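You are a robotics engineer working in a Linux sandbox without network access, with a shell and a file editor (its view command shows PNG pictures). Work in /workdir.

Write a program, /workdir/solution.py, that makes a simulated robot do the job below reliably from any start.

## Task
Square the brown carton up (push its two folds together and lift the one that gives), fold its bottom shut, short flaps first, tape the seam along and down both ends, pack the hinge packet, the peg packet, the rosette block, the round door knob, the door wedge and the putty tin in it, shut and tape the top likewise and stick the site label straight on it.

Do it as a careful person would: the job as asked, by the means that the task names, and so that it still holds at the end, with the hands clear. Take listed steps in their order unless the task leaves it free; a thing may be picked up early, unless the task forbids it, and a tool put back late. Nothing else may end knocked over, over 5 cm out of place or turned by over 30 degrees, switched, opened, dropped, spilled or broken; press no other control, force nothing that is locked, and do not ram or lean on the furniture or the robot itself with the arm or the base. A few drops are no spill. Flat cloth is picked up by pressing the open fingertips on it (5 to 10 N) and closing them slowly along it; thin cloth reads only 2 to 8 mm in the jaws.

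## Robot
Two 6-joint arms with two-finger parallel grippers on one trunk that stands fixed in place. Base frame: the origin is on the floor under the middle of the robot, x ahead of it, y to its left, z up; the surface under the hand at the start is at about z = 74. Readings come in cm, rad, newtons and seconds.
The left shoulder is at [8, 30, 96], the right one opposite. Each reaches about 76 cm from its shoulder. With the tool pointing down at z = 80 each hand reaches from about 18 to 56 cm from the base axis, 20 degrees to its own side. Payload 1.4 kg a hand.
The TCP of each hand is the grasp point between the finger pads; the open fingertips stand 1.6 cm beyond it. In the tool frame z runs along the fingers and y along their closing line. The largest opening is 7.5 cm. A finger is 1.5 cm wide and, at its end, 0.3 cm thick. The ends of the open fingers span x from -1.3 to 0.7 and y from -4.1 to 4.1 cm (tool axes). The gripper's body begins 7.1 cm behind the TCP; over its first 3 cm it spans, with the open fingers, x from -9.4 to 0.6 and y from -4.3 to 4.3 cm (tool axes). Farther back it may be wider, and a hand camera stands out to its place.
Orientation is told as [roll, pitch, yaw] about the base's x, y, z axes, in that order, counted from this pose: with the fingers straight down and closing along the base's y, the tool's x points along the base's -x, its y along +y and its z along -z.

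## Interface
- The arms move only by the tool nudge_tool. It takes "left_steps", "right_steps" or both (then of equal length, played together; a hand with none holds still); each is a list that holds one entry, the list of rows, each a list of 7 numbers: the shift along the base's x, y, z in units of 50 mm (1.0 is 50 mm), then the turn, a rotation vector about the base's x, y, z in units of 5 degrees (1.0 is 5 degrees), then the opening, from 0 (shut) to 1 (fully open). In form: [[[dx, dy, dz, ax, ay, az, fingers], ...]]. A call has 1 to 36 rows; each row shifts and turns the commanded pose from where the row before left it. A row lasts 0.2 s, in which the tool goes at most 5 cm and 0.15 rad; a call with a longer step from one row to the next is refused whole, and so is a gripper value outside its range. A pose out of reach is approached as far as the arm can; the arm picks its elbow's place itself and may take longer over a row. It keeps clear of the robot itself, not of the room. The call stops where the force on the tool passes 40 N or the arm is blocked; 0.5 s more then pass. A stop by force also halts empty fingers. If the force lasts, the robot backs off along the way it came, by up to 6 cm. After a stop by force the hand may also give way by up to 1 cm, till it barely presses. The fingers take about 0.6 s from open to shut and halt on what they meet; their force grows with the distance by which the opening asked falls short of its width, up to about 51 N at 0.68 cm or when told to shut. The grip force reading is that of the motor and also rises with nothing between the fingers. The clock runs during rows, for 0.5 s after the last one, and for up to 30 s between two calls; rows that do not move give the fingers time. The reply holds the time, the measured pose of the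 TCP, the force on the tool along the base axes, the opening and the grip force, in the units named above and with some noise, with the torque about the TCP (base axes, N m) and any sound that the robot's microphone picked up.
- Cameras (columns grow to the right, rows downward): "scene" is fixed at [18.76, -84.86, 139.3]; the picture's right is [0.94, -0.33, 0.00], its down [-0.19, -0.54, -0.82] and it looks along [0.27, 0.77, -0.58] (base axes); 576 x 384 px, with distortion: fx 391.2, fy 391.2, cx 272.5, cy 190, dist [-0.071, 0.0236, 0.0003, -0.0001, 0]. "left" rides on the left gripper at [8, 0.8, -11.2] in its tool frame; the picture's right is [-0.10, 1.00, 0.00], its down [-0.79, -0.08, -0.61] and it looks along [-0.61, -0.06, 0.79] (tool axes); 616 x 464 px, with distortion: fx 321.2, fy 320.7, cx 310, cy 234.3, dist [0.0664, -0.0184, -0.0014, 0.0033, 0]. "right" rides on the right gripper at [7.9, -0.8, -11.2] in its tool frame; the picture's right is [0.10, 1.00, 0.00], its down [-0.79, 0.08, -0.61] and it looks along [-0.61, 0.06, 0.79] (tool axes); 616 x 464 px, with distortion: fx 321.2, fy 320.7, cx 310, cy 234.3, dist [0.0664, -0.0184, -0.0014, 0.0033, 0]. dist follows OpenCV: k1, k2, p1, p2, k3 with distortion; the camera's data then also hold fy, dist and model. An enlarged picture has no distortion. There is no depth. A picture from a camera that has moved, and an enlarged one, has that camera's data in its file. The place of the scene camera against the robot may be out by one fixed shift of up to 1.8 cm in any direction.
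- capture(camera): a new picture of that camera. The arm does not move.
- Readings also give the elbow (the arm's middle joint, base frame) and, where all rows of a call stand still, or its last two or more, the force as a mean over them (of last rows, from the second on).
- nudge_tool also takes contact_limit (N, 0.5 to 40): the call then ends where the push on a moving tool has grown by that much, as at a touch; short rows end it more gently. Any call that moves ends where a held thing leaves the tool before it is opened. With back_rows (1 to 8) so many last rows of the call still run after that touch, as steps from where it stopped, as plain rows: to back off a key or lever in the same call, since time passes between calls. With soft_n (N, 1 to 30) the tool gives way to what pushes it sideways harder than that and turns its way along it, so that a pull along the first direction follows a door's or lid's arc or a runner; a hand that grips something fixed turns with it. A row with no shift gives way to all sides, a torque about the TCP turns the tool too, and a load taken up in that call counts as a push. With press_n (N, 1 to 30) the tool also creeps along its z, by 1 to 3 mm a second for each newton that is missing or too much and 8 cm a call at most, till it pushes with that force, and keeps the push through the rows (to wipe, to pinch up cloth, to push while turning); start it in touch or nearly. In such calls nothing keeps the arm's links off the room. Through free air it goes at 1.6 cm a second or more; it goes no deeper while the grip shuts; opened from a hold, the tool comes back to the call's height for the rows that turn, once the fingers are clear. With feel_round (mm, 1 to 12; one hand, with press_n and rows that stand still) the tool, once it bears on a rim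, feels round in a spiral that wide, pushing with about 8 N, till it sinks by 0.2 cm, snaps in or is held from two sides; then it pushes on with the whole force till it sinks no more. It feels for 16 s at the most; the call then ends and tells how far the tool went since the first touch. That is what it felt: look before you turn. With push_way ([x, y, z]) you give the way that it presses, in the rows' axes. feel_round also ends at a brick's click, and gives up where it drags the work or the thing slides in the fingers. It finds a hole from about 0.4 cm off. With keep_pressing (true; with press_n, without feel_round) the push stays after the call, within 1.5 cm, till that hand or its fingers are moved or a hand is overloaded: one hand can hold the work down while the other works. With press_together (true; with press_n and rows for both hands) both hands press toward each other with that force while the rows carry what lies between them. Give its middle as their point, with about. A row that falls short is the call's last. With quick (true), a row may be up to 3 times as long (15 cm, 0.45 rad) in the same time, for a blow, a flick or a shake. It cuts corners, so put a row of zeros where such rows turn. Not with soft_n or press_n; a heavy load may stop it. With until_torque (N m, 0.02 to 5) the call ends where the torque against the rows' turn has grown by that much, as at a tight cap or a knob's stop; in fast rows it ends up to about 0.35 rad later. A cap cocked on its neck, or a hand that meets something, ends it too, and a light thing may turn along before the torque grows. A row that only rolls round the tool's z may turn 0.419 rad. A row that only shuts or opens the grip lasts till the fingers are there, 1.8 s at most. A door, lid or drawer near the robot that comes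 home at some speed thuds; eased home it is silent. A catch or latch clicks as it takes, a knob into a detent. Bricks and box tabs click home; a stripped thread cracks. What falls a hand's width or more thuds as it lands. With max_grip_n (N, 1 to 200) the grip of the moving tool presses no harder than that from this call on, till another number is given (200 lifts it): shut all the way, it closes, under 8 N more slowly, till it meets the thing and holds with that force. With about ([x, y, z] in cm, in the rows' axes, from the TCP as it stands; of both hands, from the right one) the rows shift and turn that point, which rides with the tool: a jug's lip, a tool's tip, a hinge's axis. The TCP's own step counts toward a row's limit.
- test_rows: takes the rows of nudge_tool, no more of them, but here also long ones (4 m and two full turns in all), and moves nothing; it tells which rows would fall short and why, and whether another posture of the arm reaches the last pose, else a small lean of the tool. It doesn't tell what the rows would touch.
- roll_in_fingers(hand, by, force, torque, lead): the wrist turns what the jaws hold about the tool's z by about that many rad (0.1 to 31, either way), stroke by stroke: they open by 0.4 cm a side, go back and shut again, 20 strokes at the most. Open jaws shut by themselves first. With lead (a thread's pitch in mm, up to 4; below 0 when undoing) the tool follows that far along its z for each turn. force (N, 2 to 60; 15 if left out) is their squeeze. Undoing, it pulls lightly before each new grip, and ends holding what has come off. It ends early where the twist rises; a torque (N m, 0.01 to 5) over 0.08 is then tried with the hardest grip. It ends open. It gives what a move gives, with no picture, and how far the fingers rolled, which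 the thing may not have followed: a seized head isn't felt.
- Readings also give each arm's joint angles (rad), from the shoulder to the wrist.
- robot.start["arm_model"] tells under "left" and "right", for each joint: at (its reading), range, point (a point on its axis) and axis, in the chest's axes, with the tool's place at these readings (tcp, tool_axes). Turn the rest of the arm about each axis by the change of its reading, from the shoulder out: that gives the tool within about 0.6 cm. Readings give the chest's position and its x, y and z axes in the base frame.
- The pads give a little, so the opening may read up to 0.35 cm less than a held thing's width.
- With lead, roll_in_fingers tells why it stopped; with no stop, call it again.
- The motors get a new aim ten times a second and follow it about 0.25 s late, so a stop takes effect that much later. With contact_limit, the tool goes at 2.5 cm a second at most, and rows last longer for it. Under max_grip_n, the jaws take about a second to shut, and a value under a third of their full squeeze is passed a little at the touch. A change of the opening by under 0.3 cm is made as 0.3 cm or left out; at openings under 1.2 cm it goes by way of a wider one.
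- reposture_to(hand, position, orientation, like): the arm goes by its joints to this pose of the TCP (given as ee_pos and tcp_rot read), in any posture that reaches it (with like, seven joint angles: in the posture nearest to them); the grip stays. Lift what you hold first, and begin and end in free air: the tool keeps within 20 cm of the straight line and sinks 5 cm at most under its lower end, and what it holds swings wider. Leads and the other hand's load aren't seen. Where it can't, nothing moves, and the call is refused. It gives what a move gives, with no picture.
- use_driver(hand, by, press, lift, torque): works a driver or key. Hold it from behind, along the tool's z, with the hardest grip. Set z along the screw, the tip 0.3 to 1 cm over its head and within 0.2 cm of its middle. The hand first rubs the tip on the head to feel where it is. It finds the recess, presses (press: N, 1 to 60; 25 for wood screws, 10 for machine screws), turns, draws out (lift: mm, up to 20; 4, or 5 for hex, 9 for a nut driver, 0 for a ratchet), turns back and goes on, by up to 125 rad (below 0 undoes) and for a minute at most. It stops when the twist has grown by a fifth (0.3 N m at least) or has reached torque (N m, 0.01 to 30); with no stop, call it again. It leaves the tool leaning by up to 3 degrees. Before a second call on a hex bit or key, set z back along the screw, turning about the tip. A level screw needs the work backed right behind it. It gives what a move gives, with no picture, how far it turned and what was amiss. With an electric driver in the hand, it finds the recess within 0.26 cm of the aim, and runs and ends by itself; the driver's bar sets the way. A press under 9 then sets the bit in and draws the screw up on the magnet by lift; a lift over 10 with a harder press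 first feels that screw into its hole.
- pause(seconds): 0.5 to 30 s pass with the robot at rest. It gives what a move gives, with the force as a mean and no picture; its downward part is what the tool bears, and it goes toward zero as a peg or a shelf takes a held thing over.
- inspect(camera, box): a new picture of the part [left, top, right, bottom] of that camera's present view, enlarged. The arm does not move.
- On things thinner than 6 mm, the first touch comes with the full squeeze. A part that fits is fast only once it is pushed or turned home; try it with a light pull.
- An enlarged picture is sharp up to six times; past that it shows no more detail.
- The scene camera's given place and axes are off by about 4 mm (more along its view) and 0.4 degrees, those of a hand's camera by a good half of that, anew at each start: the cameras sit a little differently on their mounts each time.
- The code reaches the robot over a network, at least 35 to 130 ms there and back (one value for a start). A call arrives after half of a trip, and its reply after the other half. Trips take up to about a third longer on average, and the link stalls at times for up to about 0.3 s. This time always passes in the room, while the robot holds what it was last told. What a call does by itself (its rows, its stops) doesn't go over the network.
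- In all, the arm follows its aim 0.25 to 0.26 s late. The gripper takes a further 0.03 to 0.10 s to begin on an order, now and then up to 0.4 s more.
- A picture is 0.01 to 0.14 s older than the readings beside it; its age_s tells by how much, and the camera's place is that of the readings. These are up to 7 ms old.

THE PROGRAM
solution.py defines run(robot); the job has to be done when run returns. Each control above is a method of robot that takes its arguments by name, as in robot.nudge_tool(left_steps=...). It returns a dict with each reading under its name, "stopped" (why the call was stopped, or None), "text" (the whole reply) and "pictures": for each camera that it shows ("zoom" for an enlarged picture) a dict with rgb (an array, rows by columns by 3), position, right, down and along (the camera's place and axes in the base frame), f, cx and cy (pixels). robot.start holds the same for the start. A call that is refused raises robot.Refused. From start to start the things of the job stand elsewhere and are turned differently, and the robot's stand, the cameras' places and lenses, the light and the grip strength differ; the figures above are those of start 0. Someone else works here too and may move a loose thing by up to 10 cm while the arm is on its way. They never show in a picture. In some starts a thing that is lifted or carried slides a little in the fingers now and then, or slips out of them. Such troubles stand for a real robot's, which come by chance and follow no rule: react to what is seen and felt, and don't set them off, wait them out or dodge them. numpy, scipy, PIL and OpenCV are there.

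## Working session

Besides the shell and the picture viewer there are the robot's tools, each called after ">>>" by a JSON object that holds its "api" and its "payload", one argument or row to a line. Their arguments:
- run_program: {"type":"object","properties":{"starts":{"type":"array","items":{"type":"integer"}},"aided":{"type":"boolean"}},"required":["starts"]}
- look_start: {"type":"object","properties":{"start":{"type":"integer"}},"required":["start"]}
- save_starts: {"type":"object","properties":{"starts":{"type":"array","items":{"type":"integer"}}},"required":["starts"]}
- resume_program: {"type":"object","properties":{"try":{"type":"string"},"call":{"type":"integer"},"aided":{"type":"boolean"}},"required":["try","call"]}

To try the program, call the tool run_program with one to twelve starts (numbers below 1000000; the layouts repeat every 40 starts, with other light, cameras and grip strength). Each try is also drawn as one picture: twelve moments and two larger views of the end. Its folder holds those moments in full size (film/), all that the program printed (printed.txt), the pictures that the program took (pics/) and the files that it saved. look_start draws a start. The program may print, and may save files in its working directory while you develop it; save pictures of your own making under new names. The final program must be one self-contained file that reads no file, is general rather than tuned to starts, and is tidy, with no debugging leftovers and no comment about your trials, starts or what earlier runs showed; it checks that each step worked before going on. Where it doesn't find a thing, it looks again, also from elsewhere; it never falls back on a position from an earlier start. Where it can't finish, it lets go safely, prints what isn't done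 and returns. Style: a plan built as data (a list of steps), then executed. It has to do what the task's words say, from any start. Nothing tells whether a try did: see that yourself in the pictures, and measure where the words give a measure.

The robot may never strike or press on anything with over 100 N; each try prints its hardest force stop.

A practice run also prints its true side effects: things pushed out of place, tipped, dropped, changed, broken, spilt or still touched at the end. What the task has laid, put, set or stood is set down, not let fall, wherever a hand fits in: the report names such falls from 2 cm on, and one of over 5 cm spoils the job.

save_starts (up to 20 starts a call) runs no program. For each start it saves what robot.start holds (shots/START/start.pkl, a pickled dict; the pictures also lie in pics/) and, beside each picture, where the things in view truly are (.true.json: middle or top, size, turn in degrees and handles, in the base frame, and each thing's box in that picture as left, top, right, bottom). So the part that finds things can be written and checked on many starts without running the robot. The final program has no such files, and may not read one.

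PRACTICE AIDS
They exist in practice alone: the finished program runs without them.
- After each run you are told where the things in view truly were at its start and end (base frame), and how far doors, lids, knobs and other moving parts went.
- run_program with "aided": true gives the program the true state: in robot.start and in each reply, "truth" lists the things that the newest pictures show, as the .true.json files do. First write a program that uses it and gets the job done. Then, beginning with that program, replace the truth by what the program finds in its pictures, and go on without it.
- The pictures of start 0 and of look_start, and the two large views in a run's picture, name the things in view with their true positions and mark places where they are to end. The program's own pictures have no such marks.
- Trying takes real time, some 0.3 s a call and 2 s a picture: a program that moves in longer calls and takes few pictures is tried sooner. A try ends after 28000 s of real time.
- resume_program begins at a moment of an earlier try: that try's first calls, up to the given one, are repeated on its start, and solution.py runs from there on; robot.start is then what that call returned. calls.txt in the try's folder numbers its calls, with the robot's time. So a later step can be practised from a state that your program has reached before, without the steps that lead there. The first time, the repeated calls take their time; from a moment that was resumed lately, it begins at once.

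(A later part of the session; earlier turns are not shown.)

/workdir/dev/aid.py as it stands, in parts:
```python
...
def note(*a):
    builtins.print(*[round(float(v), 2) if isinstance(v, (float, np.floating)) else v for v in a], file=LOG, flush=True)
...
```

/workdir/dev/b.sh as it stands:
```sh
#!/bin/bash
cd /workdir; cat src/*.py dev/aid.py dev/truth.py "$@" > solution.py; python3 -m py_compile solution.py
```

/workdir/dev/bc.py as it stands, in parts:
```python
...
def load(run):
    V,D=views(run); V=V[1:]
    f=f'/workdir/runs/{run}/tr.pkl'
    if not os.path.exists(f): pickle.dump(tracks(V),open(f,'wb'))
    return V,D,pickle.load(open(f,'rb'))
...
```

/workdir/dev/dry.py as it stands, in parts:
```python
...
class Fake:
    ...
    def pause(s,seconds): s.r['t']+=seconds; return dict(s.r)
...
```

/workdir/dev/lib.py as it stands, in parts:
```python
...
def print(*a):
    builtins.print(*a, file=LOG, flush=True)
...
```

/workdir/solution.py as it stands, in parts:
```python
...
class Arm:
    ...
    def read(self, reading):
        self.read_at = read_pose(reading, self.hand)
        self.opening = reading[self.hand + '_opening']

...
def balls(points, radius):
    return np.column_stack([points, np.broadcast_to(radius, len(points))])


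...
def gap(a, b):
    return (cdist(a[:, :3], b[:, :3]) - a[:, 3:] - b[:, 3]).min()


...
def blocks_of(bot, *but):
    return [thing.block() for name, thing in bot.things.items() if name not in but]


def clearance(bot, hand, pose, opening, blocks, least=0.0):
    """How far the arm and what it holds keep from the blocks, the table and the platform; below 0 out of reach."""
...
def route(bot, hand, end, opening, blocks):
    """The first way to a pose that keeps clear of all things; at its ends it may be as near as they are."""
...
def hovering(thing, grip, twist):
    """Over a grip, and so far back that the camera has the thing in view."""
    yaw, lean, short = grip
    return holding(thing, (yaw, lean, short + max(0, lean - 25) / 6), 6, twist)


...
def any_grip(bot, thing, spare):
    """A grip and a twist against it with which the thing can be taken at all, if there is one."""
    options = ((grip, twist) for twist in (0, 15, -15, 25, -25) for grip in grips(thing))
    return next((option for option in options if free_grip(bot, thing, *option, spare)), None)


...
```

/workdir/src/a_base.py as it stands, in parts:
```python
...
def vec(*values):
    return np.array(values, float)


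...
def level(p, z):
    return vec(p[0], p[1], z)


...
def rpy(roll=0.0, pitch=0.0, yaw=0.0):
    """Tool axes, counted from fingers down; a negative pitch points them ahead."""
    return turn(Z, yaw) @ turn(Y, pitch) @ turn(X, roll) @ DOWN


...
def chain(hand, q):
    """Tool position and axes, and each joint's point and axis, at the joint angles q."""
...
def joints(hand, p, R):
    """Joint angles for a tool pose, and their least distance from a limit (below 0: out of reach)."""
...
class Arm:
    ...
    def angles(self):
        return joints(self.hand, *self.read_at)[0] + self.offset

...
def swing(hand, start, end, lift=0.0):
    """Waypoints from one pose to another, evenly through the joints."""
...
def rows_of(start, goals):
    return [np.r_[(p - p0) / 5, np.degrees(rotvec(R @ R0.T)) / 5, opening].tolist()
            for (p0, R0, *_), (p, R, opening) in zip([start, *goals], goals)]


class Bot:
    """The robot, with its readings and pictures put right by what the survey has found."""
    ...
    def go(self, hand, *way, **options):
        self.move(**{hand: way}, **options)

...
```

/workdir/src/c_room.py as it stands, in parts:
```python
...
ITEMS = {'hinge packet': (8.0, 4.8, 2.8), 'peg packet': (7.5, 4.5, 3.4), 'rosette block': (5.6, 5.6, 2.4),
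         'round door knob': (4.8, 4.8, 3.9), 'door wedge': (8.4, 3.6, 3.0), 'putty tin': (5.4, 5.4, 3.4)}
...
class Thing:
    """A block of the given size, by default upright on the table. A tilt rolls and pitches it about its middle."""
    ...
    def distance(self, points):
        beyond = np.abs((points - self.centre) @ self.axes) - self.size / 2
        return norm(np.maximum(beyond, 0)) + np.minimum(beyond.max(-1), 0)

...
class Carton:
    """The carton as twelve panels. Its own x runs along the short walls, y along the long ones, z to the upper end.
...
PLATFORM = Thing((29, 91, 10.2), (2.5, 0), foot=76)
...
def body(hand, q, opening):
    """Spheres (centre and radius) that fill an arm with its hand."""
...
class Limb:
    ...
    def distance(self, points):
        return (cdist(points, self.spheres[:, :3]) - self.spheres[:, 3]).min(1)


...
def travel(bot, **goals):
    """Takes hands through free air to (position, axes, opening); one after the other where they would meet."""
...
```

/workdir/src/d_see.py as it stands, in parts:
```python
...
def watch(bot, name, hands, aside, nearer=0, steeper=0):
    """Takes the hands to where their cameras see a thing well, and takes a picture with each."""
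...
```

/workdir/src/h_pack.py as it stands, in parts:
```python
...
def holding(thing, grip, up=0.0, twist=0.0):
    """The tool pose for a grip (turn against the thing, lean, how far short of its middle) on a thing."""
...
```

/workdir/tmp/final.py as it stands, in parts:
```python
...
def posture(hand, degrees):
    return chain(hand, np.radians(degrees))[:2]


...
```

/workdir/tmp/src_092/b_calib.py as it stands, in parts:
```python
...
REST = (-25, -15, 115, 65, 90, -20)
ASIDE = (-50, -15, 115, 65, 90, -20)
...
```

>>> {"api": "resume_program", "payload": {
  "try": "135_start35",
  "call": 518,
  "aided": true
}}

```text
start 35: the program ran to its end; ended at 1060 s after 3 calls; force stops 1, the hardest at 40 N; side effects: site pegs is still touched; picture: runs/136_start35/film.png
truly, at the start (base frame, cm): brown carton middle [49.1, 13.5, 74.2], turned -86.0 degrees; hinge packet middle [45.8, 42.6, 75.4], turned -114.0 degrees; brown carton inside top [44.7, 13.2, 82.8], turned -86.0 degrees; peg packet middle [63.0, 31.8, 75.7], turned -76.0 degrees; rosette block middle [72.9, 20.1, 75.2], turned 165.0 degrees; round door knob middle [71.3, 30.9, 75.9], turned 103.0 degrees; door wedge middle [53.2, 31.5, 75.5], turned -148.0 degrees; putty tin middle [61.4, 46.0, 75.7], turned 72.0 degrees; site label middle [52.0, -40.0, 81.5], turned -90.0 degrees; brown carton back bottom flap middle [40.8, -4.0, 75.2], turned to 0.0 degrees (shut 90.0, open 0.0); brown carton right bottom flap middle [41.5, -7.5, 74.5], turned to -0.0 degrees (shut 90.0, open 0.0); brown carton left bottom flap middle [40.0, 16.4, 74.9], turned to 0.0 degrees (shut 90.0, open 0.0); brown carton front bottom flap middle [39.8, 12.9, 74.2], turned to 0.0 degrees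 (shut 90.0, open 0.0); brown carton back wall middle [50.2, -3.5, 75.2], turned to 178.0 degrees (shut 90.0, open 0.0); brown carton left wall middle [48.9, 17.0, 74.9], turned to 2.0 degrees (shut 90.0, open 0.0); brown carton left top flap middle [57.9, 17.6, 74.9], turned to 0.0 degrees (shut 90.0, open 0.0)
truly, at the end (base frame, cm): brown carton middle [36.0, -3.2, 79.2], turned 84.0 degrees; hinge packet middle [41.7, -3.1, 76.0], turned 84.0 degrees; brown carton inside top [44.7, -4.1, 74.8], turned 84.0 degrees; peg packet middle [47.9, -2.3, 96.5], turned -90.0 degrees; rosette block middle [41.0, -12.3, 76.0], turned 85.0 degrees; round door knob middle [71.3, 30.9, 75.9], turned 103.0 degrees; putty tin middle [61.4, 46.0, 75.7], turned 72.0 degrees; site label middle [52.0, -40.0, 81.5], turned -90.0 degrees; brown carton back top flap middle [53.2, -5.0, 88.6], turned to 1.3 degrees (shut 90.0, open 0.0); brown carton front top flap middle [36.1, -3.2, 88.6], turned to 1.1 degrees (shut 90.0, open 0.0); brown carton right top flap middle [45.9, 8.0, 88.2], turned to 0.0 degrees (shut 90.0, open 0.0); brown carton left top flap middle [43.5, -16.3, 88.2], turned to -1.3 degrees (shut 90.0, open 0.0); brown carton back wall middle [53.3, -5.0, 79.2], turned to 89.8 degrees (shut 90.0, open 0.0); brown carton right wall middle [45.9, 8.0, 79.2], turned to 90.2 degrees (shut 90.0, open 0.0); brown carton left wall middle [43.5, -16.2, 79.2], turned to 90.2 degrees (shut 90.0, open 0.0); brown carton back bottom flap middle [49.0, -4.6, 74.2], turned to 90.2 degrees (shut 90.0, open 0.0)
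truly, parts that move: brown carton back bottom flap turns from 90 (shut) to 0 (open) degrees: 0 at the start, -2.4 to 90.7 on the way, 90.2 at the end; brown carton right bottom flap turns from 90 (shut) to 0 (open) degrees: -0 at the start, -1.4 to 165.5 on the way, 89.9 at the end; brown carton left bottom flap turns from 90 (shut) to 0 (open) degrees: 0 at the start, 0 to 163.6 on the way, 89.9 at the end; brown carton front bottom flap turns from 90 (shut) to 0 (open) degrees: 0 at the start, -0.5 to 90.7 on the way, 90.2 at the end; brown carton back wall turns from 90 (shut) to 0 (open) degrees: 178 at the start, 45 to 178 on the way, 89.8 at the end; brown carton left wall turns from 90 (shut) to 0 (open) degrees: 2 at the start, 2 to 135 on the way, 90.2 at the end; brown carton left top flap turns from 90 (shut) to 0 (open) degrees: 0 at the start, -1.4 to 1.4 on the way, -1.3 at the end; brown carton back top flap turns from 90 (shut) to 0 (open) degrees: 0 at the start, -0.9 to 2.5 on the way, 1.3 at the end
t: 1059.9
left_ee_pos: [46.79, -6.07, 98.62]
left_tcp_rot: [0.4, -0.237, -1.688]
left_contact_force: [2.3, -2.8, 0.7]
left_moment: [0.05, 0.02, -0.01]
left_opening: 4.37
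left_gripper_force: 27.5
left_joint angles: [0.81, 0.913, 0.0, 0.531, 1.243, 1.653, -0.85]
left_elbow: [21.79, 13.41, 112.08]
right_ee_pos: [29.74, -23.08, 102.57]
right_tcp_rot: [0.063, -0.518, 0.84]
right_contact_force: [0.7, -0.4, -0.1]
right_moment: [0.03, 0.0, -0.01]
right_opening: 7.45
right_gripper_force: 0.0
right_joint angles: [0.136, -0.293, 0.0, 1.913, 1.152, 1.194, -0.648]
right_elbow: [0.4, -30.8, 121.31]
left joints allow a turn about the tool's z of: [1.222, -0.175]
right joints allow a turn about the tool's z of: [2.967, -1.396]
chest position: [-0.0, 0.0, 96.0]
chest axes: [[1.0, 0.0, -0.0001], [0.0, 1.0, 0.0], [0.0001, 0.0, 1.0]]
stops so far: 1, the hardest at 40 N
stopped in row 20 (left hand): the force on the tool passed its limit at 40 N (the readings are from after the stop); the commanded pose is now the measured one
scene brown carton inside None 84.0 None
scene peg packet [47.5, -2.3, 97.0] -91.0 None
scene brown carton back top flap [53.2, -5.0, 88.6] None 1.3
scene brown carton front top flap [36.1, -3.2, 88.6] None 1.1
scene brown carton right top flap [45.9, 8.0, 88.2] None 0.0
scene brown carton left top flap [43.5, -16.3, 88.2] None -1.3
left brown carton inside None 84.0 None
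left peg packet [47.8, -2.2, 96.8] -90.0 None
left brown carton back top flap [53.2, -5.0, 88.6] None 1.3
left brown carton front top flap [36.1, -3.2, 88.6] None 1.1
left brown carton right top flap [45.9, 8.0, 88.2] None 0.0
left brown carton left top flap [43.5, -16.3, 88.2] None -1.3
right brown carton inside None 84.0 None
right peg packet [47.9, -2.3, 96.6] -90.0 None
right brown carton back top flap [53.2, -5.0, 88.6] None 1.3
right brown carton front top flap [36.1, -3.2, 88.6] None 1.1
right brown carton right top flap [45.9, 8.0, 88.2] None 0.0
right brown carton left top flap [43.5, -16.3, 88.2] None -1.3
```

```bash
cd /workdir; cp tmp/clean_3.py solution.py; ls runs | tail -2; ls runs/136*/pics | tail
```

```text
135_start35
136_start35
570_scene.json
570_scene.png
571_left.json
571_left.png
572_right.json
572_right.png
```

```bash
cd /workdir; python3 - <<'E'
import cv2,json,numpy as np
d='runs/136_start35/pics/'
s=cv2.resize(cv2.imread(d+'570_scene.png')[20:260,120:440],(616,464),interpolation=cv2.INTER_CUBIC)
l=cv2.imread(d+'571_left.png')[::-1,::-1]; r=cv2.imread(d+'572_right.png')[::-1,::-1]
e=cv2.resize(cv2.imread('runs/135_start35/film/11_1091s.png'),(576,384))[20:260,120:440]; e=cv2.resize(e,(616,464),interpolation=cv2.INTER_CUBIC)
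cv2.imwrite('tmp/m.png',np.vstack([np.hstack([s,l]),np.hstack([r,e])]))
E
```

```text
(no output)
```

View /workdir/tmp/m.png

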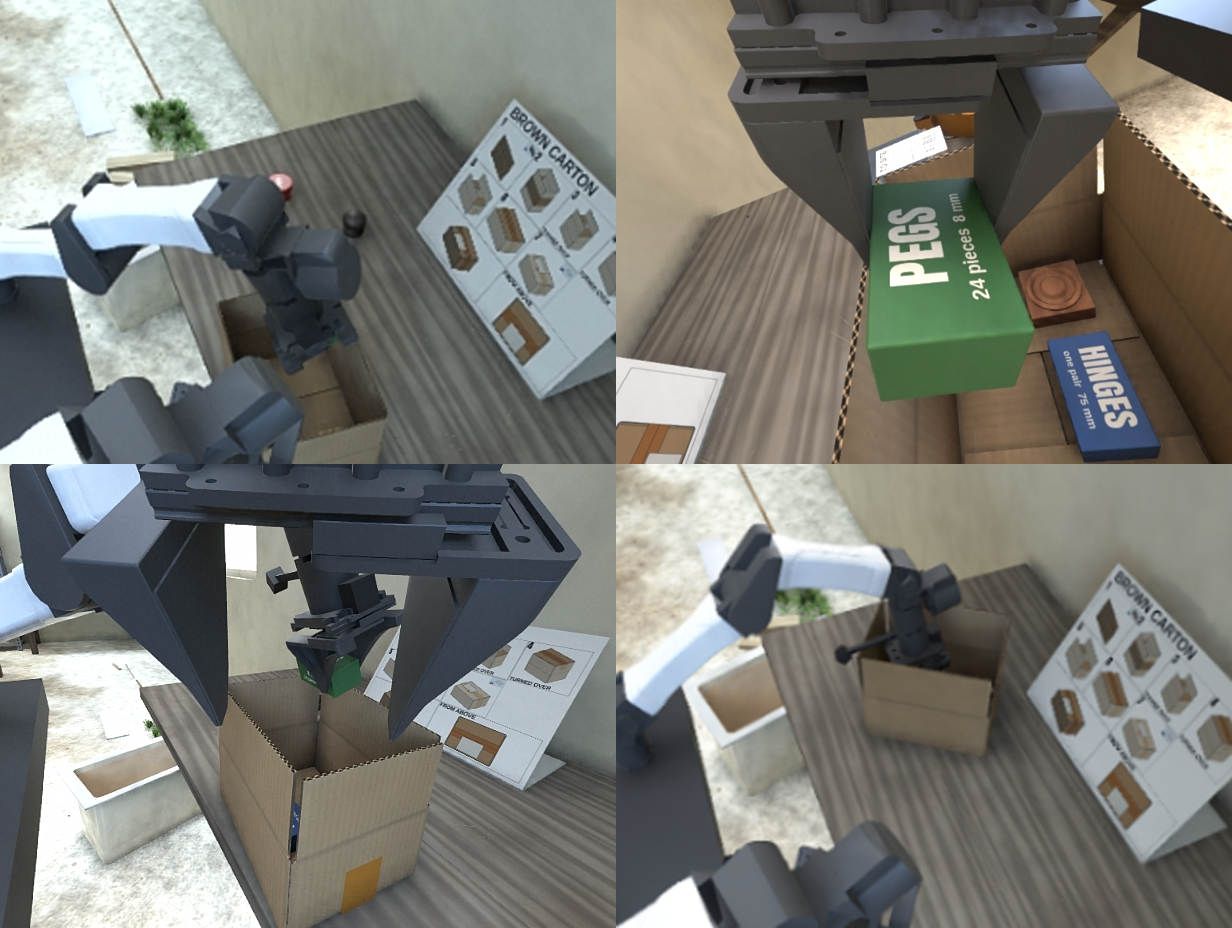

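```bash
cd /workdir; grep -h -H "force on the\|passed" runs/1[0-3][0-9]_*/lag.txt runs/[89][0-9]_*/lag.txt 2>/dev/null | sed 's#runs/##; s#/lag.txt##' | cut -c1-200 | tail -30; grep -n "work place'\] *=\|work place'\], *bot\|work place':" src/*.py; sed -n 160,186p src/a_base.py; sed -n 100,105p src/a_base.py
```

```text
101_start13:420 t=968.0 lay_tape right dp=5.1 dR=13.5 [ 8.6 -8.8  6.4 -9.7  3.  -8.1] [ 12. -50. 152. -22. 106.   7.] [-0.7, -0.1, -3.1] stopped in row 26 (left hand): the force on the tool passed 
107_start42:536 t=1035.8 pack_one left dp=2.2 dR=2.3 [ 0.8 -1.6  0.2  0.2 -1.1  1.6] [-18.  77.  29.  21.  86.  -1.] [-4.3, -2.9, 0.5] stopped in row 2 (left hand): the force on the tool passed i
107_start42:559 t=1076.5 pack_one left dp=3.4 dR=6.3 [  0.5   6.8 -15.3   2.2   0.6   1.1] [-16.  90.  14.  -3.  90.   2.] [-20.8, -6.5, 8.1] stopped (left hand): the force on the tool passed its limi
107_start42:721 t=1404.6 fetch_gun right dp=2.0 dR=5.0 [2.5 1.  0.3 2.2 2.9 0.3] [-48.  36. 115.  29.  93. 106.] [0.7, -1.6, -0.2] stopped in row 2 (right hand): the force on the tool passed 
107_start49:312 t=625.7 pack_one left dp=6.3 dR=1.3 [  0.6 -12.8  24.2 -10.6   0.8  -0.6] [-14.  51.  92. -13.  89.  -0.] [-5.3, -1.3, -0.2] stopped in row 13 (left hand): the force on the tool passed
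107_start49:330 t=653.5 pack_one left dp=6.8 dR=1.2 [  0.1 -13.3  26.2 -12.2  -0.6  -0.4] [-15.  51.  94. -15.  87.  -0.] [-1.1, -0.6, -0.5] stopped in row 13 (left hand): the force on the tool passed
107_start49:388 t=754.0 pack_one left dp=6.6 dR=1.9 [  0.4 -12.4  24.8 -10.8  -0.5   0.8] [-15.  52.  92. -13.  88.   1.] [-3.2, -1.1, 0.5] stopped in row 13 (left hand): the force on the tool passed 
111_start91:125 t=268.1 fold_long_flaps right dp=8.3 dR=13.1 [ -8.1 -15.7 -14.5  46.1   2.2  -7.8] [ -2. -14. 135.   9.  37. -88.] [-0.3, -1.4, 0.6] stopped in row 2 (left hand): the force on the tool
115_start25:133 t=271.7 fold_long_flaps right dp=8.4 dR=13.4 [ -8.2 -15.3 -14.8  45.9   2.5  -7.7] [ -1. -13. 134.  11.  37. -93.] [0.0, -0.3, 2.8] stopped in row 2 (left hand): the force on the tool 
116_start40:117 t=222.7 park_gun right dp=8.5 dR=2.8 [  2.2  11.5   5.2 -15.3   0.9  -0.3] [-29.  34. 116.  20.  72. -70.] [-11.0, -1.8, 31.0] stopped in row 4 (right hand): the force on the tool pass
116_start40:125 t=231.4 recover right dp=9.2 dR=3.0 [  1.4  12.8   5.3 -15.6   0.5  -0.4] [-29.  34. 117.  20.  72. -70.] [0.2, 0.4, 7.7] stopped in row 4 (right hand): the force on the tool passed 
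116_start40:133 t=239.5 recover right dp=9.1 dR=2.4 [  1.3  12.    6.2 -16.3   0.7  -0.1] [-29.  34. 117.  20.  72. -70.] [-1.5, 0.5, 8.6] stopped in row 3 (right hand): the force on the tool passed 
128_start242:91 t=223.1 back left dp=8.2 dR=3.7 [  0.4 -15.8  34.7 -15.1   0.5  -0.3] [-16.  60.  85. -22.  91.   0.] [3.5, 0.5, 1.6] stopped in row 13 (left hand): the force on the tool passed 
128_start242:119 t=285.1 back left dp=8.8 dR=3.4 [  0.2 -22.   47.1 -21.8  -0.5   0.6] [-17.  62.  80. -19.  89.   2.] [6.0, 0.8, -2.9] stopped in row 6 (left hand): the force on the tool passed i
128_start242:135 t=318.6 back left dp=14.5 dR=12.2 [ -0.2 -16.7  48.9 -20.    0.4   0.7] [-17.  64.  78. -18.  91.   2.] [-8.6, -3.4, -1.2] stopped in row 2 (left hand): the force on the tool passed i
128_start258:70 t=163.5 back left dp=11.3 dR=6.3 [  0.5 -23.2  55.  -25.7  -1.1  -0.2] [-23.  60.  82. -19.  89.  -1.] [3.3, 1.2, -1.0] stopped in row 7 (left hand): the force on the tool passed i
128_start258:87 t=195.2 back left dp=8.2 dR=1.5 [ -0.4 -24.8  51.3 -25.1  -0.5   0.4] [-25.  61.  79. -17.  89.   0.] [-11.4, -4.1, 3.2] stopped in row 9 (left hand): the force on the tool passed i
128_start258:103 t=226.6 back left dp=13.4 dR=11.9 [  0.6 -21.3  54.1 -21.   -1.3  -0.3] [-24.  63.  77. -16.  89.  -1.] [-13.2, -4.1, 2.0] stopped in row 4 (left hand): the force on the tool passed i
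129_start241:153 t=325.8 fold_long_flaps right dp=8.3 dR=13.4 [ -7.4 -13.5 -13.1  42.1   2.9  -6.7] [ -3.  -4. 126.  12.  37. -92.] [0.1, -1.2, 1.6] stopped in row 2 (left hand): the force on the tool
131_start287:718 t=1480.3 take_label right dp=1.9 dR=2.1 [-2.2  3.1  0.8 -0.4 -0.1 -3.4] [-33.   2. 168. -24.  54.  60.] [-0.9, -1.7, 1.3] stopped in row 5 (right hand): the force on the tool passed 
src/d_see.py:133:    bot.known['work place'] = vec(np.clip(edges[0] + 11, 39, 45), 0, TABLE)
        self.restart()
        self.hold(None)

    def hold(self, name, spheres=(), load=(0.0, NONE), point=1.2 * Z):
        """Notes what the hand holds: the spheres that fill it, its weight and middle, and its work point, in tool axes."""
        self.holds, self.width, self.load, self.point = name, self.opening, load, point
        self.held = np.reshape(spheres, (-1, 4))

    def has_lost(self, text):
        return self.holds and (f'({self.hand} hand): the held thing left' in text or self.opening < self.width / 2 - 0.05)

    def read(self, reading):
        self.read_at = read_pose(reading, self.hand)
        self.opening = reading[self.hand + '_opening']

    def restart(self):
        self.aim, self.way, self.bias, self.push = self.pose(), np.zeros(6), np.zeros(6), NONE

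    def angles(self):
        return joints(self.hand, *self.read_at)[0] + self.offset

    def pose(self):
        return chain(self.hand, self.angles())[:2]

    def tips(self):
        p, R = self.pose()
        return p + 1.6 * R[:, 2]
    return p - 1.6 * R[:, 2]


# ---------------------------------------------------------------- the arms

LIMITS = np.array([[-2.58, 3.01], [-1.53, 2.05], [0.04, 3.05], [-1.53, 1.53], [0.04, 3.10], [-2.05, 2.05]])
```

```bash
cd /workdir; cat src/f_turn.py; grep -n -B8 -A8 "known\['work place'\]" src/d_see.py src/e_carton.py | cut -c1-175 | head -120
```

```text
# ---------------------------------------------------------------- turning the carton

def swivel(bot, half, lever, first, degrees, place):
    """Turns the shut carton on the table: two fingers push opposite walls, each near one end of its wall."""
    box = bot.things['carton']
    top = box.centre[2] + WALL + CARD

    def stage(hand, share, push=0.0, away=0.0, up=0.0):
        out = turn(Z, first + degrees * share) @ X * SIDE[hand]
        edge = box.place + (place - box.place) * share + out * (half + CARD / 2 + away)
        edge = level(edge + np.cross(Z, out) * lever * np.sign(degrees), top + up)
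        offset = edge - vec(6, 30 * SIDE[hand], top)
        R = rpy(0, -np.clip(2 * (norm(offset) - 37), 15, 35) - 1.5 * up, heading(offset))
        return against(edge, -out, R, 2.5), R, 0, -push * out

    travel(bot, **{h: stage(h, 0, away=1.6, up=5)[:3] for h in HANDS})
    bot.both(lambda h: [stage(h, 0, away=1.6), stage(h, 0)], step=2)
    count = int(abs(degrees) / 10) + 4
    bot.both(lambda h: [stage(h, share, 1.5) for share in line(0, 1, count + 1)[1:]], step=1.5, rest=1)
    spy(bot, 'swivel')
    bot.both(lambda h: [stage(h, 1, away=1.5), stage(h, 1, away=2, up=5)], step=2)
    bot.things['carton'] = box.but(place=place, yaw=box.yaw + degrees)
    find(bot, 'carton')


def swap_ends(bot):
    """From now on the carton counts as straight when it has been turned end for end."""
    bot.things['carton'] = bot.things['carton'].but(yaw=bot.things['carton'].yaw - 180)


def set_straight(bot):
    """Turns and slides the shut carton till it stands straight at the taping place."""
    place = taping_place(bot)
    for _ in range(5):
        box = bot.things['carton']
        if abs(box.yaw) < 11 and norm(box.place - place) < 4:
            return
        if box.yaw < -100:
            swivel(bot, SHORT, 8, box.yaw + 180, -80 - box.yaw, place)
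        else:
            swivel(bot, LONG, 5.5, box.yaw + 90, -box.yaw, place)
    raise Trouble('the carton does not come to stand straight')


def lay_over(bot):
    """Lays the carton on its far wall. Two fingertips nip it by the near edges of its end walls and lift it,
    so that it swings round between them till its open end faces the robot. Then they lower it toward the robot,
    so that it tips flat about the edge that touches first."""
    box = bot.things['carton']
    goal = box.but(place=vec(max(43, bot.known['work place'][0] - 1), -1, TABLE), yaw=0.0, pitch=90.0)
    nip = vec(-5.6, 0, -1.9)
    start, end = (at.centre + at.axes @ nip for at in (box, goal))

    def stage(hand, share, height, push=0.0, away=0.0, beyond=0.0):
        F = turn(Z, box.yaw * (1 - share))
        out, ahead = F @ Y * SIDE[hand], F @ turn(Y, 35 + 35 * share) @ X
        R = frame(ahead * cos(40) - out * sin(40), SIDE[hand] * (ahead * sin(40) + out * cos(40)))
        middle = level(start + (end - start) * share + beyond * X, height)
        return tip(middle + out * (LONG + CARD + 0.25 + away), R), R, 0, -push * out

    travel(bot, **{h: stage(h, 0, start[2] + 2, away=3)[:3] for h in HANDS})
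    bot.both(lambda h: [stage(h, 0, start[2], away=0.8)], settle=2)
    bot.both(lambda h: [stage(h, 0, start[2]), stage(h, 0, start[2], 8.5)], step=0.6)
    spy_nip(bot, 'nip')
    bot.both(lambda h: [stage(h, 0.5, TABLE + 17.5, 8.5)], step=1)
    spy_nip(bot, 'half')
    bot.both(lambda h: [stage(h, 1, TABLE + 21, 8.5), stage(h, 1, TABLE + 18.5, 8.5, beyond=6)], step=0.5, rest=12)
    spy_nip(bot, 'hang')
    bot.both(lambda h: [stage(h, 1, end[2] - 0.5, 8.5)], step=0.5)
    spy_nip(bot, 'low')
    bot.both(lambda h: [stage(h, 1, end[2] - 0.5), stage(h, 1, end[2], away=1.5)], step=0.6)
    bot.both(lambda h: [stage(h, 1, end[2] + 4, away=3)])
    bot.things['carton'] = goal.but(pitch=-90.0, skew=-box.skew, upper=box.lower, lower=[90] * 4)
    find(bot, 'carton')
src/d_see.py-125-    travel(bot, **{h: (*posture(h, REST), bot.arm[h].idle()) for h in hands})
src/d_see.py-126-    return views
src/d_see.py-127-
src/d_see.py-128-
src/d_see.py-129-def take_stock(bot):
src/d_see.py-130-    """Finds the edges of the table and all things of the job."""
src/d_see.py-131-    survey = Survey(bot.known['survey'])
src/d_see.py-132-    edges = bot.known['edges'] = survey.edges()
src/d_see.py:133:    bot.known['work place'] = vec(np.clip(edges[0] + 11, 39, 45), 0, TABLE)
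src/d_see.py-134-    for name in ('carton', 'gun', 'feeder', *ITEMS):
src/d_see.py-135-        bot.things.pop(name, None)
src/d_see.py-136-        thing, merit = None, -1.0
src/d_see.py-137-        for shift in (0, -10, -22):
src/d_see.py-138-            survey = Survey(survey.views + look_round(bot, HANDS, shift)) if shift else survey
src/d_see.py-139-            thing, merit = max((thing, merit), survey.seek(name, others_than(bot, name), edges), key=lambda found: found[1])
src/d_see.py-140-            seen(bot, name, thing, merit)
src/d_see.py-141-            if merit > 0:
--
src/e_carton.py-169-            break
src/e_carton.py-170-        note('loose', bot.left.opening, bot.right.opening)
src/e_carton.py-171-        bot.move(**{h: [(None, None, min(1, bot.arm[h].opening / 7.5 + 0.15))] for h in loose}, rest=1)
src/e_carton.py-172-    require(all(0.1 < bot.arm[h].opening < 1.2 for h in hands), 'a flap is not in the fingers')
src/e_carton.py-173-
src/e_carton.py-174-
src/e_carton.py-175-def stand_up(bot):
src/e_carton.py-176-    """Takes the lying carton by the flap of its roof, swings it upright clear of the table and stands it at the work place."""
src/e_carton.py:177:    box, place = bot.things['carton'], bot.known['work place']
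src/e_carton.py-178-    up, along, toward = box.axes.T
src/e_carton.py-179-    depth = WALL + 0.35 if box.lower[0] > 45 else WALL + FLAP + 0.15
src/e_carton.py-180-    start = box.centre + (SHORT + 0.1) * (up * cos(box.skew) + along * sin(box.skew)) + 10.9 * toward
src/e_carton.py-181-    end = place + (SHORT + 0.1) * turn(Z, box.skew) @ X
src/e_carton.py-182-
src/e_carton.py-183-    def poses(hand, bearing):
src/e_carton.py-184-        def stage(angle, lift):
src/e_carton.py-185-            share = max(0, angle - 20) / 70
--
src/e_carton.py-217-    bot.go(hand, (None, None, 0.8), rest=3)
src/e_carton.py-218-    bot.go(hand, *way['away'], step=1.5)
src/e_carton.py-219-    bot.things['carton'] = box.but(place=place, yaw=0.0, pitch=0.0)
src/e_carton.py-220-    find(bot, 'carton', 'skew')
src/e_carton.py-221-
src/e_carton.py-222-
src/e_carton.py-223-def true_up(bot):
src/e_carton.py-224-    """Pinches both short flaps, racks the walls past square and back, and breaks the creases of these flaps."""
src/e_carton.py:225:    box, place = bot.things['carton'], bot.known['work place']
src/e_carton.py-226-    height = box.centre[2] + 10.6
src/e_carton.py-227-
src/e_carton.py-228-    def grip(hand, place, yaw, skew, up=0.0):
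src/e_carton.py-229-        return level(place + turn(Z, yaw) @ Y * LONG * SIDE[hand], height + up), rpy(0, -33, yaw + skew)
src/e_carton.py-230-
src/e_carton.py-231-    def bent(hand, roll):
src/e_carton.py-232-        (p, R), F = grip(hand, place, 0, 0), turn(X, roll)
src/e_carton.py-233-        crease = level(p, box.centre[2] + WALL - 0.2)
```

```bash
cd /workdir; cat > dev/x21.py <<'E'
def run(robot):
    T={t['name']:t for t in robot.start['truth']}
    bot=Bot(robot); P=builtins.print
    bot.things={'carton':Carton(vec(48,0,0),0,-90,-88)}
    if T['round door knob']['middle' if 'middle' in T['round door knob'] else 'centre'][0]>30:
        travel(bot,right=(*posture('right',ASIDE),1))
        R=rpy(*np.degrees([0.4,-0.237,-1.688])); a=(vec(55,30,90),rpy(0,-10)); mid=chain('left',np.radians(vec(26,41,41,57,85,-40)))[:2]
        for step,ts in ((4.5,.14),(2,.06)):
            for q3 in (45,38,32,26,20):
                end=chain('left',vec(.81,.913+(.531-np.radians(q3))/2,np.radians(q3),1.243+(.531-np.radians(q3))/2,1.653,-.85))[:2]
                out=[]
                for way in ([a],swing('left',a,mid)+swing('left',mid,end),swing('left',end,a)):
                    try: bot.go('left',*way,step=step,turn_step=ts); out.append(np.round(robot.pause(seconds=.5)['left_contact_force']).tolist())
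                    except Trouble as e: out.append(('STOP',np.degrees(bot.left.angles()).round().tolist()))
                P(step,q3,out[1:])
    else:
        travel(bot,left=(vec(30,37,98),rpy(0,0),1),right=(*posture('right',REST),1))
        rec=[]
        for x in (22.5,24.7):
          for lean in (0,-15,15):
            for yaw in range(-120,121,15):
                t=Thing(ITEMS['round door knob'],(x,37.2),0,name='round door knob'); p,R=holding(t,(yaw,lean,0))
                q,m=joints('left',p,R)
                if m<0: continue
                r=robot.test_rows(left_steps=[rows_of(bot.left.sent,[(level(p,98),R,1.0),(p+6*Z,R,1.0),(p,R,1.0)])])
                B=body('left',q,7.5); d=PLATFORM.distance(B[:-3,:3])-B[:-3,3]
                rec.append((x,lean,yaw,round(m,2),round(d.min(),1),int(d.argmin()),r['text']))
        for r in rec: note(*r)
E
dev/b.sh dev/x21.py
```

```text
(no output)
```

>>> {"api": "run_program", "payload": {
  "starts": [35,31],
  "aided": true
}}

```text
start 35: the program ran to its end; ended at 160 s after 61 calls; force stops 2, the hardest at 40 N; side effects: none; picture: runs/137_start35/film.png
truly, at the start (base frame, cm): brown carton middle [49.1, 13.5, 74.2], turned -86.0 degrees; hinge packet middle [45.8, 42.6, 75.4], turned -114.0 degrees; brown carton inside top [44.7, 13.2, 82.8], turned -86.0 degrees; peg packet middle [63.0, 31.8, 75.7], turned -76.0 degrees; rosette block middle [72.9, 20.1, 75.2], turned 165.0 degrees; round door knob middle [71.3, 30.9, 75.9], turned 103.0 degrees; door wedge middle [53.2, 31.5, 75.5], turned -148.0 degrees; putty tin middle [61.4, 46.0, 75.7], turned 72.0 degrees; site label middle [52.0, -40.0, 81.5], turned -90.0 degrees; brown carton back bottom flap middle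 [40.8, -4.0, 75.2], turned to 0.0 degrees (shut 90.0, open 0.0); brown carton right bottom flap middle [41.5, -7.5, 74.5], turned to -0.0 degrees (shut 90.0, open 0.0); brown carton left bottom flap middle [40.0, 16.4, 74.9], turned to 0.0 degrees (shut 90.0, open 0.0); brown carton front bottom flap middle [39.8, 12.9, 74.2], turned to 0.0 degrees (shut 90.0, open 0.0); brown carton back wall middle [50.2, -3.5, 75.2], turned to 178.0 degrees (shut 90.0, open 0.0); brown carton left wall middle [48.9, 17.0, 74.9], turned to 2.0 degrees (shut 90.0, open 0.0); brown carton left top flap middle [57.9, 17.6, 74.9], turned to 0.0 degrees (shut 90.0, open 0.0)
truly, at the end (base frame, cm): brown carton middle [49.1, 13.5, 74.2], turned -86.0 degrees; hinge packet middle [45.8, 42.6, 75.4], turned -114.0 degrees; brown carton inside top [44.7, 13.2, 82.8], turned -86.0 degrees; peg packet middle [63.0, 31.8, 75.7], turned -76.0 degrees; rosette block middle [72.9, 20.1, 75.2], turned 165.0 degrees; round door knob middle [71.3, 30.9, 75.9], turned 103.0 degrees; door wedge middle [53.2, 31.5, 75.5], turned -148.0 degrees; site label middle [52.0, -40.0, 81.5], turned -90.0 degrees; brown carton left top flap middle [57.9, 17.6, 74.9], turned to 0.0 degrees (shut 90.0, open 0.0); brown carton left wall middle [48.9, 17.0, 74.9], turned to 2.0 degrees (shut 90.0, open 0.0); brown carton front top flap middle [58.5, 14.1, 74.2], turned to 0.0 degrees (shut 90.0, open 0.0); brown carton left bottom flap middle [40.0, 16.4, 74.9], turned to 0.0 degrees (shut 90.0, open 0.0); brown carton front bottom flap middle [39.8, 12.9, 74.2], turned to 0.0 degrees (shut 90.0, open 0.0); brown carton back top flap middle [59.6, -2.9, 75.2], turned to 0.0 degrees (shut 90.0, open 0.0); brown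 carton back wall middle [50.2, -3.5, 75.2], turned to 178.0 degrees (shut 90.0, open 0.0); brown carton back bottom flap middle [40.8, -4.0, 75.2], turned to 0.0 degrees (shut 90.0, open 0.0)
truly, parts that move: brown carton back bottom flap turns from 90 (shut) to 0 (open) degrees: 0 at the start, 0 to 0 on the way, 0 at the end; brown carton right bottom flap turns from 90 (shut) to 0 (open) degrees: -0 at the start, -0 to -0 on the way, -0 at the end; brown carton left bottom flap turns from 90 (shut) to 0 (open) degrees: 0 at the start, 0 to 0 on the way, 0 at the end; brown carton front bottom flap turns from 90 (shut) to 0 (open) degrees: 0 at the start, 0 to 0 on the way, 0 at the end; brown carton back wall turns from 90 (shut) to 0 (open) degrees: 178 at the start, 178 to 178 on the way, 178 at the end; brown carton left wall turns from 90 (shut) to 0 (open) degrees: 2 at the start, 2 to 2 on the way, 2 at the end; brown carton left top flap turns from 90 (shut) to 0 (open) degrees: 0 at the start, 0 to 0 on the way, 0 at the end; brown carton front top flap turns from 90 (shut) to 0 (open) degrees: 0 at the start, 0 to 0 on the way, 0 at the end
4.5 45 [[-1.0, 1.0, 0.0], [-6.0, -0.0, -2.0]]
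4.5 38 [[-2.0, 2.0, -2.0], [-7.0, -0.0, -2.0]]
4.5 32 [[-4.0, 5.0, -2.0], [-8.0, -0.0, -4.0]]
4.5 26 [[-16.0, 17.0, -12.0], [2.0, -0.0, -0.0]]
4.5 20 [[-23.0, 25.0, -17.0], ('STOP', [34.0, 57.0, 32.0, 68.0, 94.0, -36.0])]
2 45 [[-4.0, 5.0, -3.0], [-7.0, 0.0, -2.0]]
2 38 [[-4.0, 4.0, -2.0], [-1.0, -1.0, -0.0]]
2 32 [[-22.0, 24.0, -16.0], [-1.0, -0.0, -2.0]]
2 26 [[-6.0, 7.0, -5.0], [5.0, -0.0, -0.0]]
2 20 [[-2.0, 3.0, -2.0], [-0.0, 0.0, 1.0]]

start 31: the program ran to its end; ended at 10 s after 95 calls; force stops 0; side effects: none; picture: runs/137_start31/film.png
truly, at the start (base frame, cm): brown carton middle [30.8, 15.5, 74.2], turned -91.0 degrees; hinge packet middle [35.8, 32.6, 75.4], turned 4.0 degrees; brown carton inside top [26.3, 15.5, 82.8], turned -91.0 degrees; peg packet middle [48.5, 51.1, 75.7], turned 124.0 degrees; rosette block middle [54.6, 40.5, 75.2], turned -166.0 degrees; round door knob middle [24.7, 37.2, 75.9], turned -102.0 degrees; door wedge middle [53.0, 26.3, 75.5], turned 26.0 degrees; putty tin middle [33.7, 53.6, 75.7], turned -69.0 degrees; site label middle [39.2, -43.9, 81.5], turned -108.0 degrees; brown carton back wall middle [30.6, -1.5, 75.2], turned to 178.0 degrees (shut 90.0, open 0.0); brown carton back bottom flap middle [21.2, -1.4, 75.2], turned to 0.0 degrees (shut 90.0, open 0.0); brown carton back top flap middle [40.0, -1.6, 75.2], turned to 0.0 degrees (shut 90.0, open 0.0); brown carton front bottom flap middle [21.4, 15.5, 74.2], turned to 0.0 degrees (shut 90.0, open 0.0); brown carton left wall middle [30.8, 19.0, 74.9], turned to 2.0 degrees (shut 90.0, open 0.0); brown carton left bottom flap middle [21.8, 19.1, 74.9], turned to 0.0 degrees (shut 90.0, open 0.0); brown carton front top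 flap middle [40.2, 15.4, 74.2], turned to 0.0 degrees (shut 90.0, open 0.0)
truly, at the end (base frame, cm): brown carton middle [30.8, 15.5, 74.2], turned -91.0 degrees; hinge packet middle [35.8, 32.6, 75.4], turned 4.0 degrees; brown carton inside top [26.3, 15.5, 82.8], turned -91.0 degrees; peg packet middle [48.5, 51.1, 75.7], turned 124.0 degrees; rosette block middle [54.6, 40.5, 75.2], turned -166.0 degrees; round door knob middle [24.7, 37.2, 75.9], turned -102.0 degrees; door wedge middle [53.0, 26.3, 75.5], turned 26.0 degrees; putty tin middle [33.7, 53.6, 75.7], turned -69.0 degrees; site label middle [39.2, -43.9, 81.5], turned -108.0 degrees; label feeder middle [41.7, -44.7, 77.7], turned -108.0 degrees; brown carton left wall middle [30.8, 19.0, 74.9], turned to 2.0 degrees (shut 90.0, open 0.0); brown carton left bottom flap middle [21.8, 19.1, 74.9], turned to 0.0 degrees (shut 90.0, open 0.0); brown carton left top flap middle [39.8, 18.9, 74.9], turned to 0.0 degrees (shut 90.0, open 0.0); blue tape gun middle [40.0, -26.7, 76.9], turned -9.0 degrees; brown carton front bottom flap middle [21.4, 15.5, 74.2], turned to 0.0 degrees (shut 90.0, open 0.0); brown carton front top flap middle [40.2, 15.4, 74.2], turned to 0.0 degrees (shut 90.0, open 0.0)
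truly, parts that move: brown carton back wall turns from 90 (shut) to 0 (open) degrees: 178 at the start, 178 to 178 on the way, 178 at the end; brown carton back bottom flap turns from 90 (shut) to 0 (open) degrees: 0 at the start, 0 to 0 on the way, 0 at the end; brown carton back top flap turns from 90 (shut) to 0 (open) degrees: 0 at the start, 0 to 0 on the way, 0 at the end; brown carton front bottom flap turns from 90 (shut) to 0 (open) degrees: 0 at the start, 0 to 0 on the way, 0 at the end; brown carton left wall turns from 90 (shut) to 0 (open) degrees: 2 at the start, 2 to 2 on the way, 2 at the end; brown carton left bottom flap turns from 90 (shut) to 0 (open) degrees: 0 at the start, 0 to 0 on the way, 0 at the end; brown carton front top flap turns from 90 (shut) to 0 (open) degrees: 0 at the start, 0 to 0 on the way, 0 at the end; brown carton left top flap turns from 90 (shut) to 0 (open) degrees: 0 at the start, 0 to 0 on the way, 0 at the end
```

```bash
cd /workdir; cp tmp/clean_3.py solution.py; head -c 1200 runs/137_start31/log.txt
```

```text
22.5 0 -105 0.03 -2.6 23 left hand would fall short: row 2, 3 (row 2: the arm would meet the robot's body; short by 0.4 cm and 0.0 rad; no clear posture reaches the last pose from here; it does with the tool turned by [0.14, 0.506, 0.0] rad about the base axes)
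22.5 0 -90 0.27 -0.7 23 left hand would fall short: row 3 (row 3: the arm would meet the robot's body; short by 4.3 cm and 0.0 rad; no clear posture reaches the last pose from here; it does with the tool turned by [0.0, 0.262, 0.0] rad about the base axes)
22.5 0 -75 0.31 -0.1 20 left hand would fall short: row 3 (row 3: the arm would meet the robot's body; short by 4.6 cm and 0.0 rad; no clear posture reaches the last pose from here; it does with the tool turned by [-0.07, 0.244, 0.0] rad about the base axes)
22.5 0 -60 0.36 0.1 36 every row is in reach
22.5 0 -45 0.4 -0.7 36 every row is in reach
22.5 0 -30 0.44 -0.7 36 every row is in reach
22.5 0 -15 0.46 -0.7 36 every row is in reach
22.5 0 0 0.48 -0.7 36 every row is in reach
22.5 0 15 0.5 -0.7 36 every row is in reach
22.5 0 30 0.5 -0.7 36 every row is in reach
22.5 0 45 0.49 -0.7 36 every row is in reach
22.5 0 60 0.47 0.1 36 every row is in reach
22.5 0 75 0.44 -0.1
```

```bash
cd /workdir; awk '{s=($7=="every")?"ok":"NO"; k=$1" "$2; if(k!=p){printf "\n%s: ",k;p=k}; printf "%s/%s/%s/%s ",$3,$5,$6,s}' runs/137_start31/log.txt; echo; grep -n "PLATFORM" src/*.py | cut -c1-170; sed -n 1,30p src/c_room.py | grep -n "ITEMS\|TURNS" ; grep -n "^ITEMS\|^TURNS\|^SIZES" -A2 src/*.py
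```

```text
22.5 0: -105/-2.6/23/NO -90/-0.7/23/NO -75/-0.1/20/NO -60/0.1/36/ok -45/-0.7/36/ok -30/-0.7/36/ok -15/-0.7/36/ok 0/-0.7/36/ok 15/-0.7/36/ok 30/-0.7/36/ok 45/-0.7/36/ok 60/0.1/36/ok 75/-0.1/8/NO 90/-0.7/11/NO 105/-2.6/11/NO 120/-4.1/11/NO 
22.5 -15: -105/-2.9/23/NO -90/-0.6/23/NO -75/0.2/20/ok -60/1.1/20/ok -45/1.6/36/ok -30/1.1/36/ok -15/0.9/36/ok 0/0.9/36/ok 15/0.9/36/ok 30/1.1/36/ok 45/1.6/36/ok 60/1.1/8/ok 75/0.2/8/ok 90/-0.4/8/NO 105/-1.9/10/NO 120/-3.8/11/NO 
22.5 15: -90/-0.6/23/NO -75/-0.4/20/NO -60/-0.8/36/NO -45/-2.5/36/NO -30/-3.0/36/NO -15/-3.0/36/NO 0/-3.0/36/NO 15/-3.0/36/NO 30/-3.0/36/NO 45/-3.0/36/NO 60/-1.7/36/NO 75/-0.4/8/NO 90/-0.7/11/NO 105/-2.2/11/NO 120/-3.3/11/NO 
24.7 0: -105/-0.4/23/ok -90/1.5/23/ok -75/2.1/20/ok -60/2.1/36/ok -45/0.5/36/ok -30/-0.5/36/ok -15/-0.7/36/ok 0/-0.7/36/ok 15/-0.7/36/ok 30/-0.5/36/ok 45/0.5/36/ok 60/2.1/36/ok 75/2.1/8/ok 90/1.5/11/ok 105/-0.4/11/ok 120/-1.9/11/NO 
24.7 -15: -105/-0.7/23/NO -90/1.6/23/ok -75/2.4/20/ok -60/3.3/20/ok -45/3.3/36/ok -30/2.7/36/ok -15/2.3/36/ok 0/2.2/36/ok 15/2.3/36/ok 30/2.7/36/ok 45/3.3/36/ok 60/3.3/8/ok 75/2.4/8/ok 90/1.8/11/ok 105/-0.7/11/ok 120/-2.6/11/NO 
24.7 15: -90/1.5/23/ok -75/1.8/20/ok -60/0.7/36/ok -45/-1.7/36/ok -30/-3.0/36/NO -15/-3.0/36/NO 0/-3.0/36/NO 15/-3.0/36/NO 30/-3.0/36/NO 45/-1.7/36/NO 60/0.5/36/ok 75/1.8/8/ok 90/1.5/11/ok 105/0.0/11/ok 120/-1.1/11/NO 
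src/c_room.py:139:PLATFORM = Thing((29, 91, 10.2), (2.5, 0), foot=76)
src/c_room.py:199:    plain = room(spheres[:-3], [PLATFORM])
src/c_room.py:201:    return min(plain, room(spheres, blocks or [PLATFORM]), (spheres[:, 2] - spheres[:, 3]).min() - TABLE + 1.5)
src/g_tape.py:48:        hands = [PLATFORM, fixed[0], Thing((17.4, 24.4, 19.2), place)]
src/h_pack.py:44:    blocks = blocks_of(bot, thing.name) + [Thing(PLATFORM.size + 2.4, PLATFORM.centre, foot=PLATFORM.foot - 1.2)]
6:ITEMS = {'hinge packet': (8.0, 4.8, 2.8), 'peg packet': (7.5, 4.5, 3.4), 'rosette block': (5.6, 5.6, 2.4),
8:TURNS = {'hinge packet': 180, 'peg packet': 180, 'rosette block': 90, 'round door knob': 0, 'door wedge': 360, 'putty tin': 0}
9:SIZES = {**ITEMS, 'gun': (30.7, 12.5, 5.8), 'feeder': (15.2, 12.0, 7.5)}
src/c_room.py:6:ITEMS = {'hinge packet': (8.0, 4.8, 2.8), 'peg packet': (7.5, 4.5, 3.4), 'rosette block': (5.6, 5.6, 2.4),
src/c_room.py-7-         'round door knob': (4.8, 4.8, 3.9), 'door wedge': (8.4, 3.6, 3.0), 'putty tin': (5.4, 5.4, 3.4)}
src/c_room.py:8:TURNS = {'hinge packet': 180, 'peg packet': 180, 'rosette block': 90, 'round door knob': 0, 'door wedge': 360, 'putty tin': 0}
src/c_room.py:9:SIZES = {**ITEMS, 'gun': (30.7, 12.5, 5.8), 'feeder': (15.2, 12.0, 7.5)}
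src/c_room.py-10-
src/c_room.py-11-
```

```bash
cd /workdir; sed -n 146,176p src/d_see.py; cat > tmp/t31.py <<'E'
import pickle,numpy as np
np.set_printoptions(precision=1,suppress=True,linewidth=160)
exec(open('/workdir/solution.py').read())
class R0: start=pickle.load(open('/workdir/shots/0/start.pkl','rb'))
bot=Bot(R0); bot.known['edges']=(22,-70,70)
box=Carton(vec(39,0,0),0,lower=[90]*4); n='round door knob'
bot.right.aim=posture('right',REST)
def selfgap(q):
    B=body('left',q,7.5); return gap(B[:39],np.vstack([B[-6:],balls([(6,30,z) for z in (88,92)],5)]))
def travel(b,**g):
    for q in route(b,'left',g['left'][:2],1,blocks_of(b))[::2]: a=joints('left',*q[:2]); print('  ',q[0],round(clearance(b,'left',q[:2],7.5,blocks_of(b),-1),1),np.degrees(a[0]).round(),round(a[1],2),'self',round(selfgap(a[0]),1))
Bot.look=lambda *a:0
for x in (23.2,):
    t=Thing(ITEMS[n],(x,37.2),0,name=n); bot.things={'carton':box,n:t}
    print(x,any_grip(bot,t,.2)); bot.left.aim=hovering(Thing(ITEMS[n],(24.8,37.2),0,name=n),(-60,0,0),0)
    for aside in (0,25): print('aside',aside); watch(bot,n,['left'],aside)
E
python3 tmp/t31.py
```

```text
    del bot.known['survey']


def play_of(box, bends):
    """By how much the skew and the upper flaps of the carton may differ from what is expected. Tape keeps it from skewing."""
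    play = sum((BENDS[bend] for bend in bends), np.r_[0, 4 * (box.upper < 80)] * (box.skew > -80))
    return play * np.r_[box.lower[0] < 45, np.ones(4)]


def refit(bot, name, views, bends=(), guess=None, least=0.0):
    """Looks for a thing where it is expected and, since it may have been moved, round about. True if it is there."""
    guess, others = guess or bot.things[name], others_than(bot, name)
    give = play_of(guess, bends) if name == 'carton' else [6 * (name in ITEMS)]
    spreads = ((1.5, 6), (5, 16)) if least >= 0 else ((1.5, 6),)
    thing, merit = max((best_fit([guess], views, np.r_[shift, shift, angle, give], others) for shift, angle in spreads),
                       key=lambda found: found[1])
    seen(bot, name, thing, merit, views)
    if merit > least:
        bot.things[name] = thing if name == 'carton' else thing.resting()
        bot.known['last views'] = views
    return merit > least


def watch(bot, name, hands, aside, nearer=0, steeper=0):
    """Takes the hands to where their cameras see a thing well, and takes a picture with each."""
    thing, blocks, goals = bot.things[name], blocks_of(bot), {}
    target = level(thing.centre, min(thing.centre[2], 85))
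    for h in hands:
        if name == 'carton':
            bearing, slope, distance = -55 * SIDE[h], 38, 47
        else:
23.2 None
aside 0
   [24.3 37.3 83.7] 2.9 [-10.  -3. 143.  40.  90. -63.] 0.56 self 9.2
   [23.1 37.4 86.7] 2.9 [-13. -10. 140.  47.  90. -50.] 0.6 self 7.6
   [21.5 37.  89.7] 3.1 [-15. -17. 138.  55.  90. -38.] 0.57 self 4.8
   [19.7 36.4 92.6] 5.0 [-18. -24. 135.  63.  90. -25.] 0.44 self 2.0
   [17.8 35.4 95.2] 7.3 [-20. -31. 132.  70.  90. -13.] 0.31 self 0.0
   [15.7 34.  97.5] 9.6 [-23. -38. 130.  78.  90.   0.] 0.17 self -1.0
aside 25
   [24.4 37.1 83.2] 2.9 [ -9.  -2. 143.  39.  90. -63.] 0.55 self 9.2
   [23.6 36.6 85.3] 3.0 [ -9.  -7. 141.  44.  91. -49.] 0.59 self 7.7
   [22.7 35.9 87.4] 3.2 [ -9. -11. 139.  49.  92. -36.] 0.62 self 4.7
   [21.8 35.1 89.4] 3.7 [-10. -15. 137.  54.  93. -23.] 0.58 self 2.4
   [20.9 34.2 91.4] 4.8 [-10. -20. 135.  60.  93.  -9.] 0.49 self 0.1
   [20.  33.3 93.2] 5.9 [-10. -24. 133.  65.  94.   4.] 0.4 self -0.7
   [19.1 32.4 95. ] 7.4 [-10. -28. 132.  70.  95.  17.] 0.31 self 0.6
   [18.2 31.5 96.7] 8.9 [-10. -33. 130.  75.  96.  31.] 0.21 self 2.8
```

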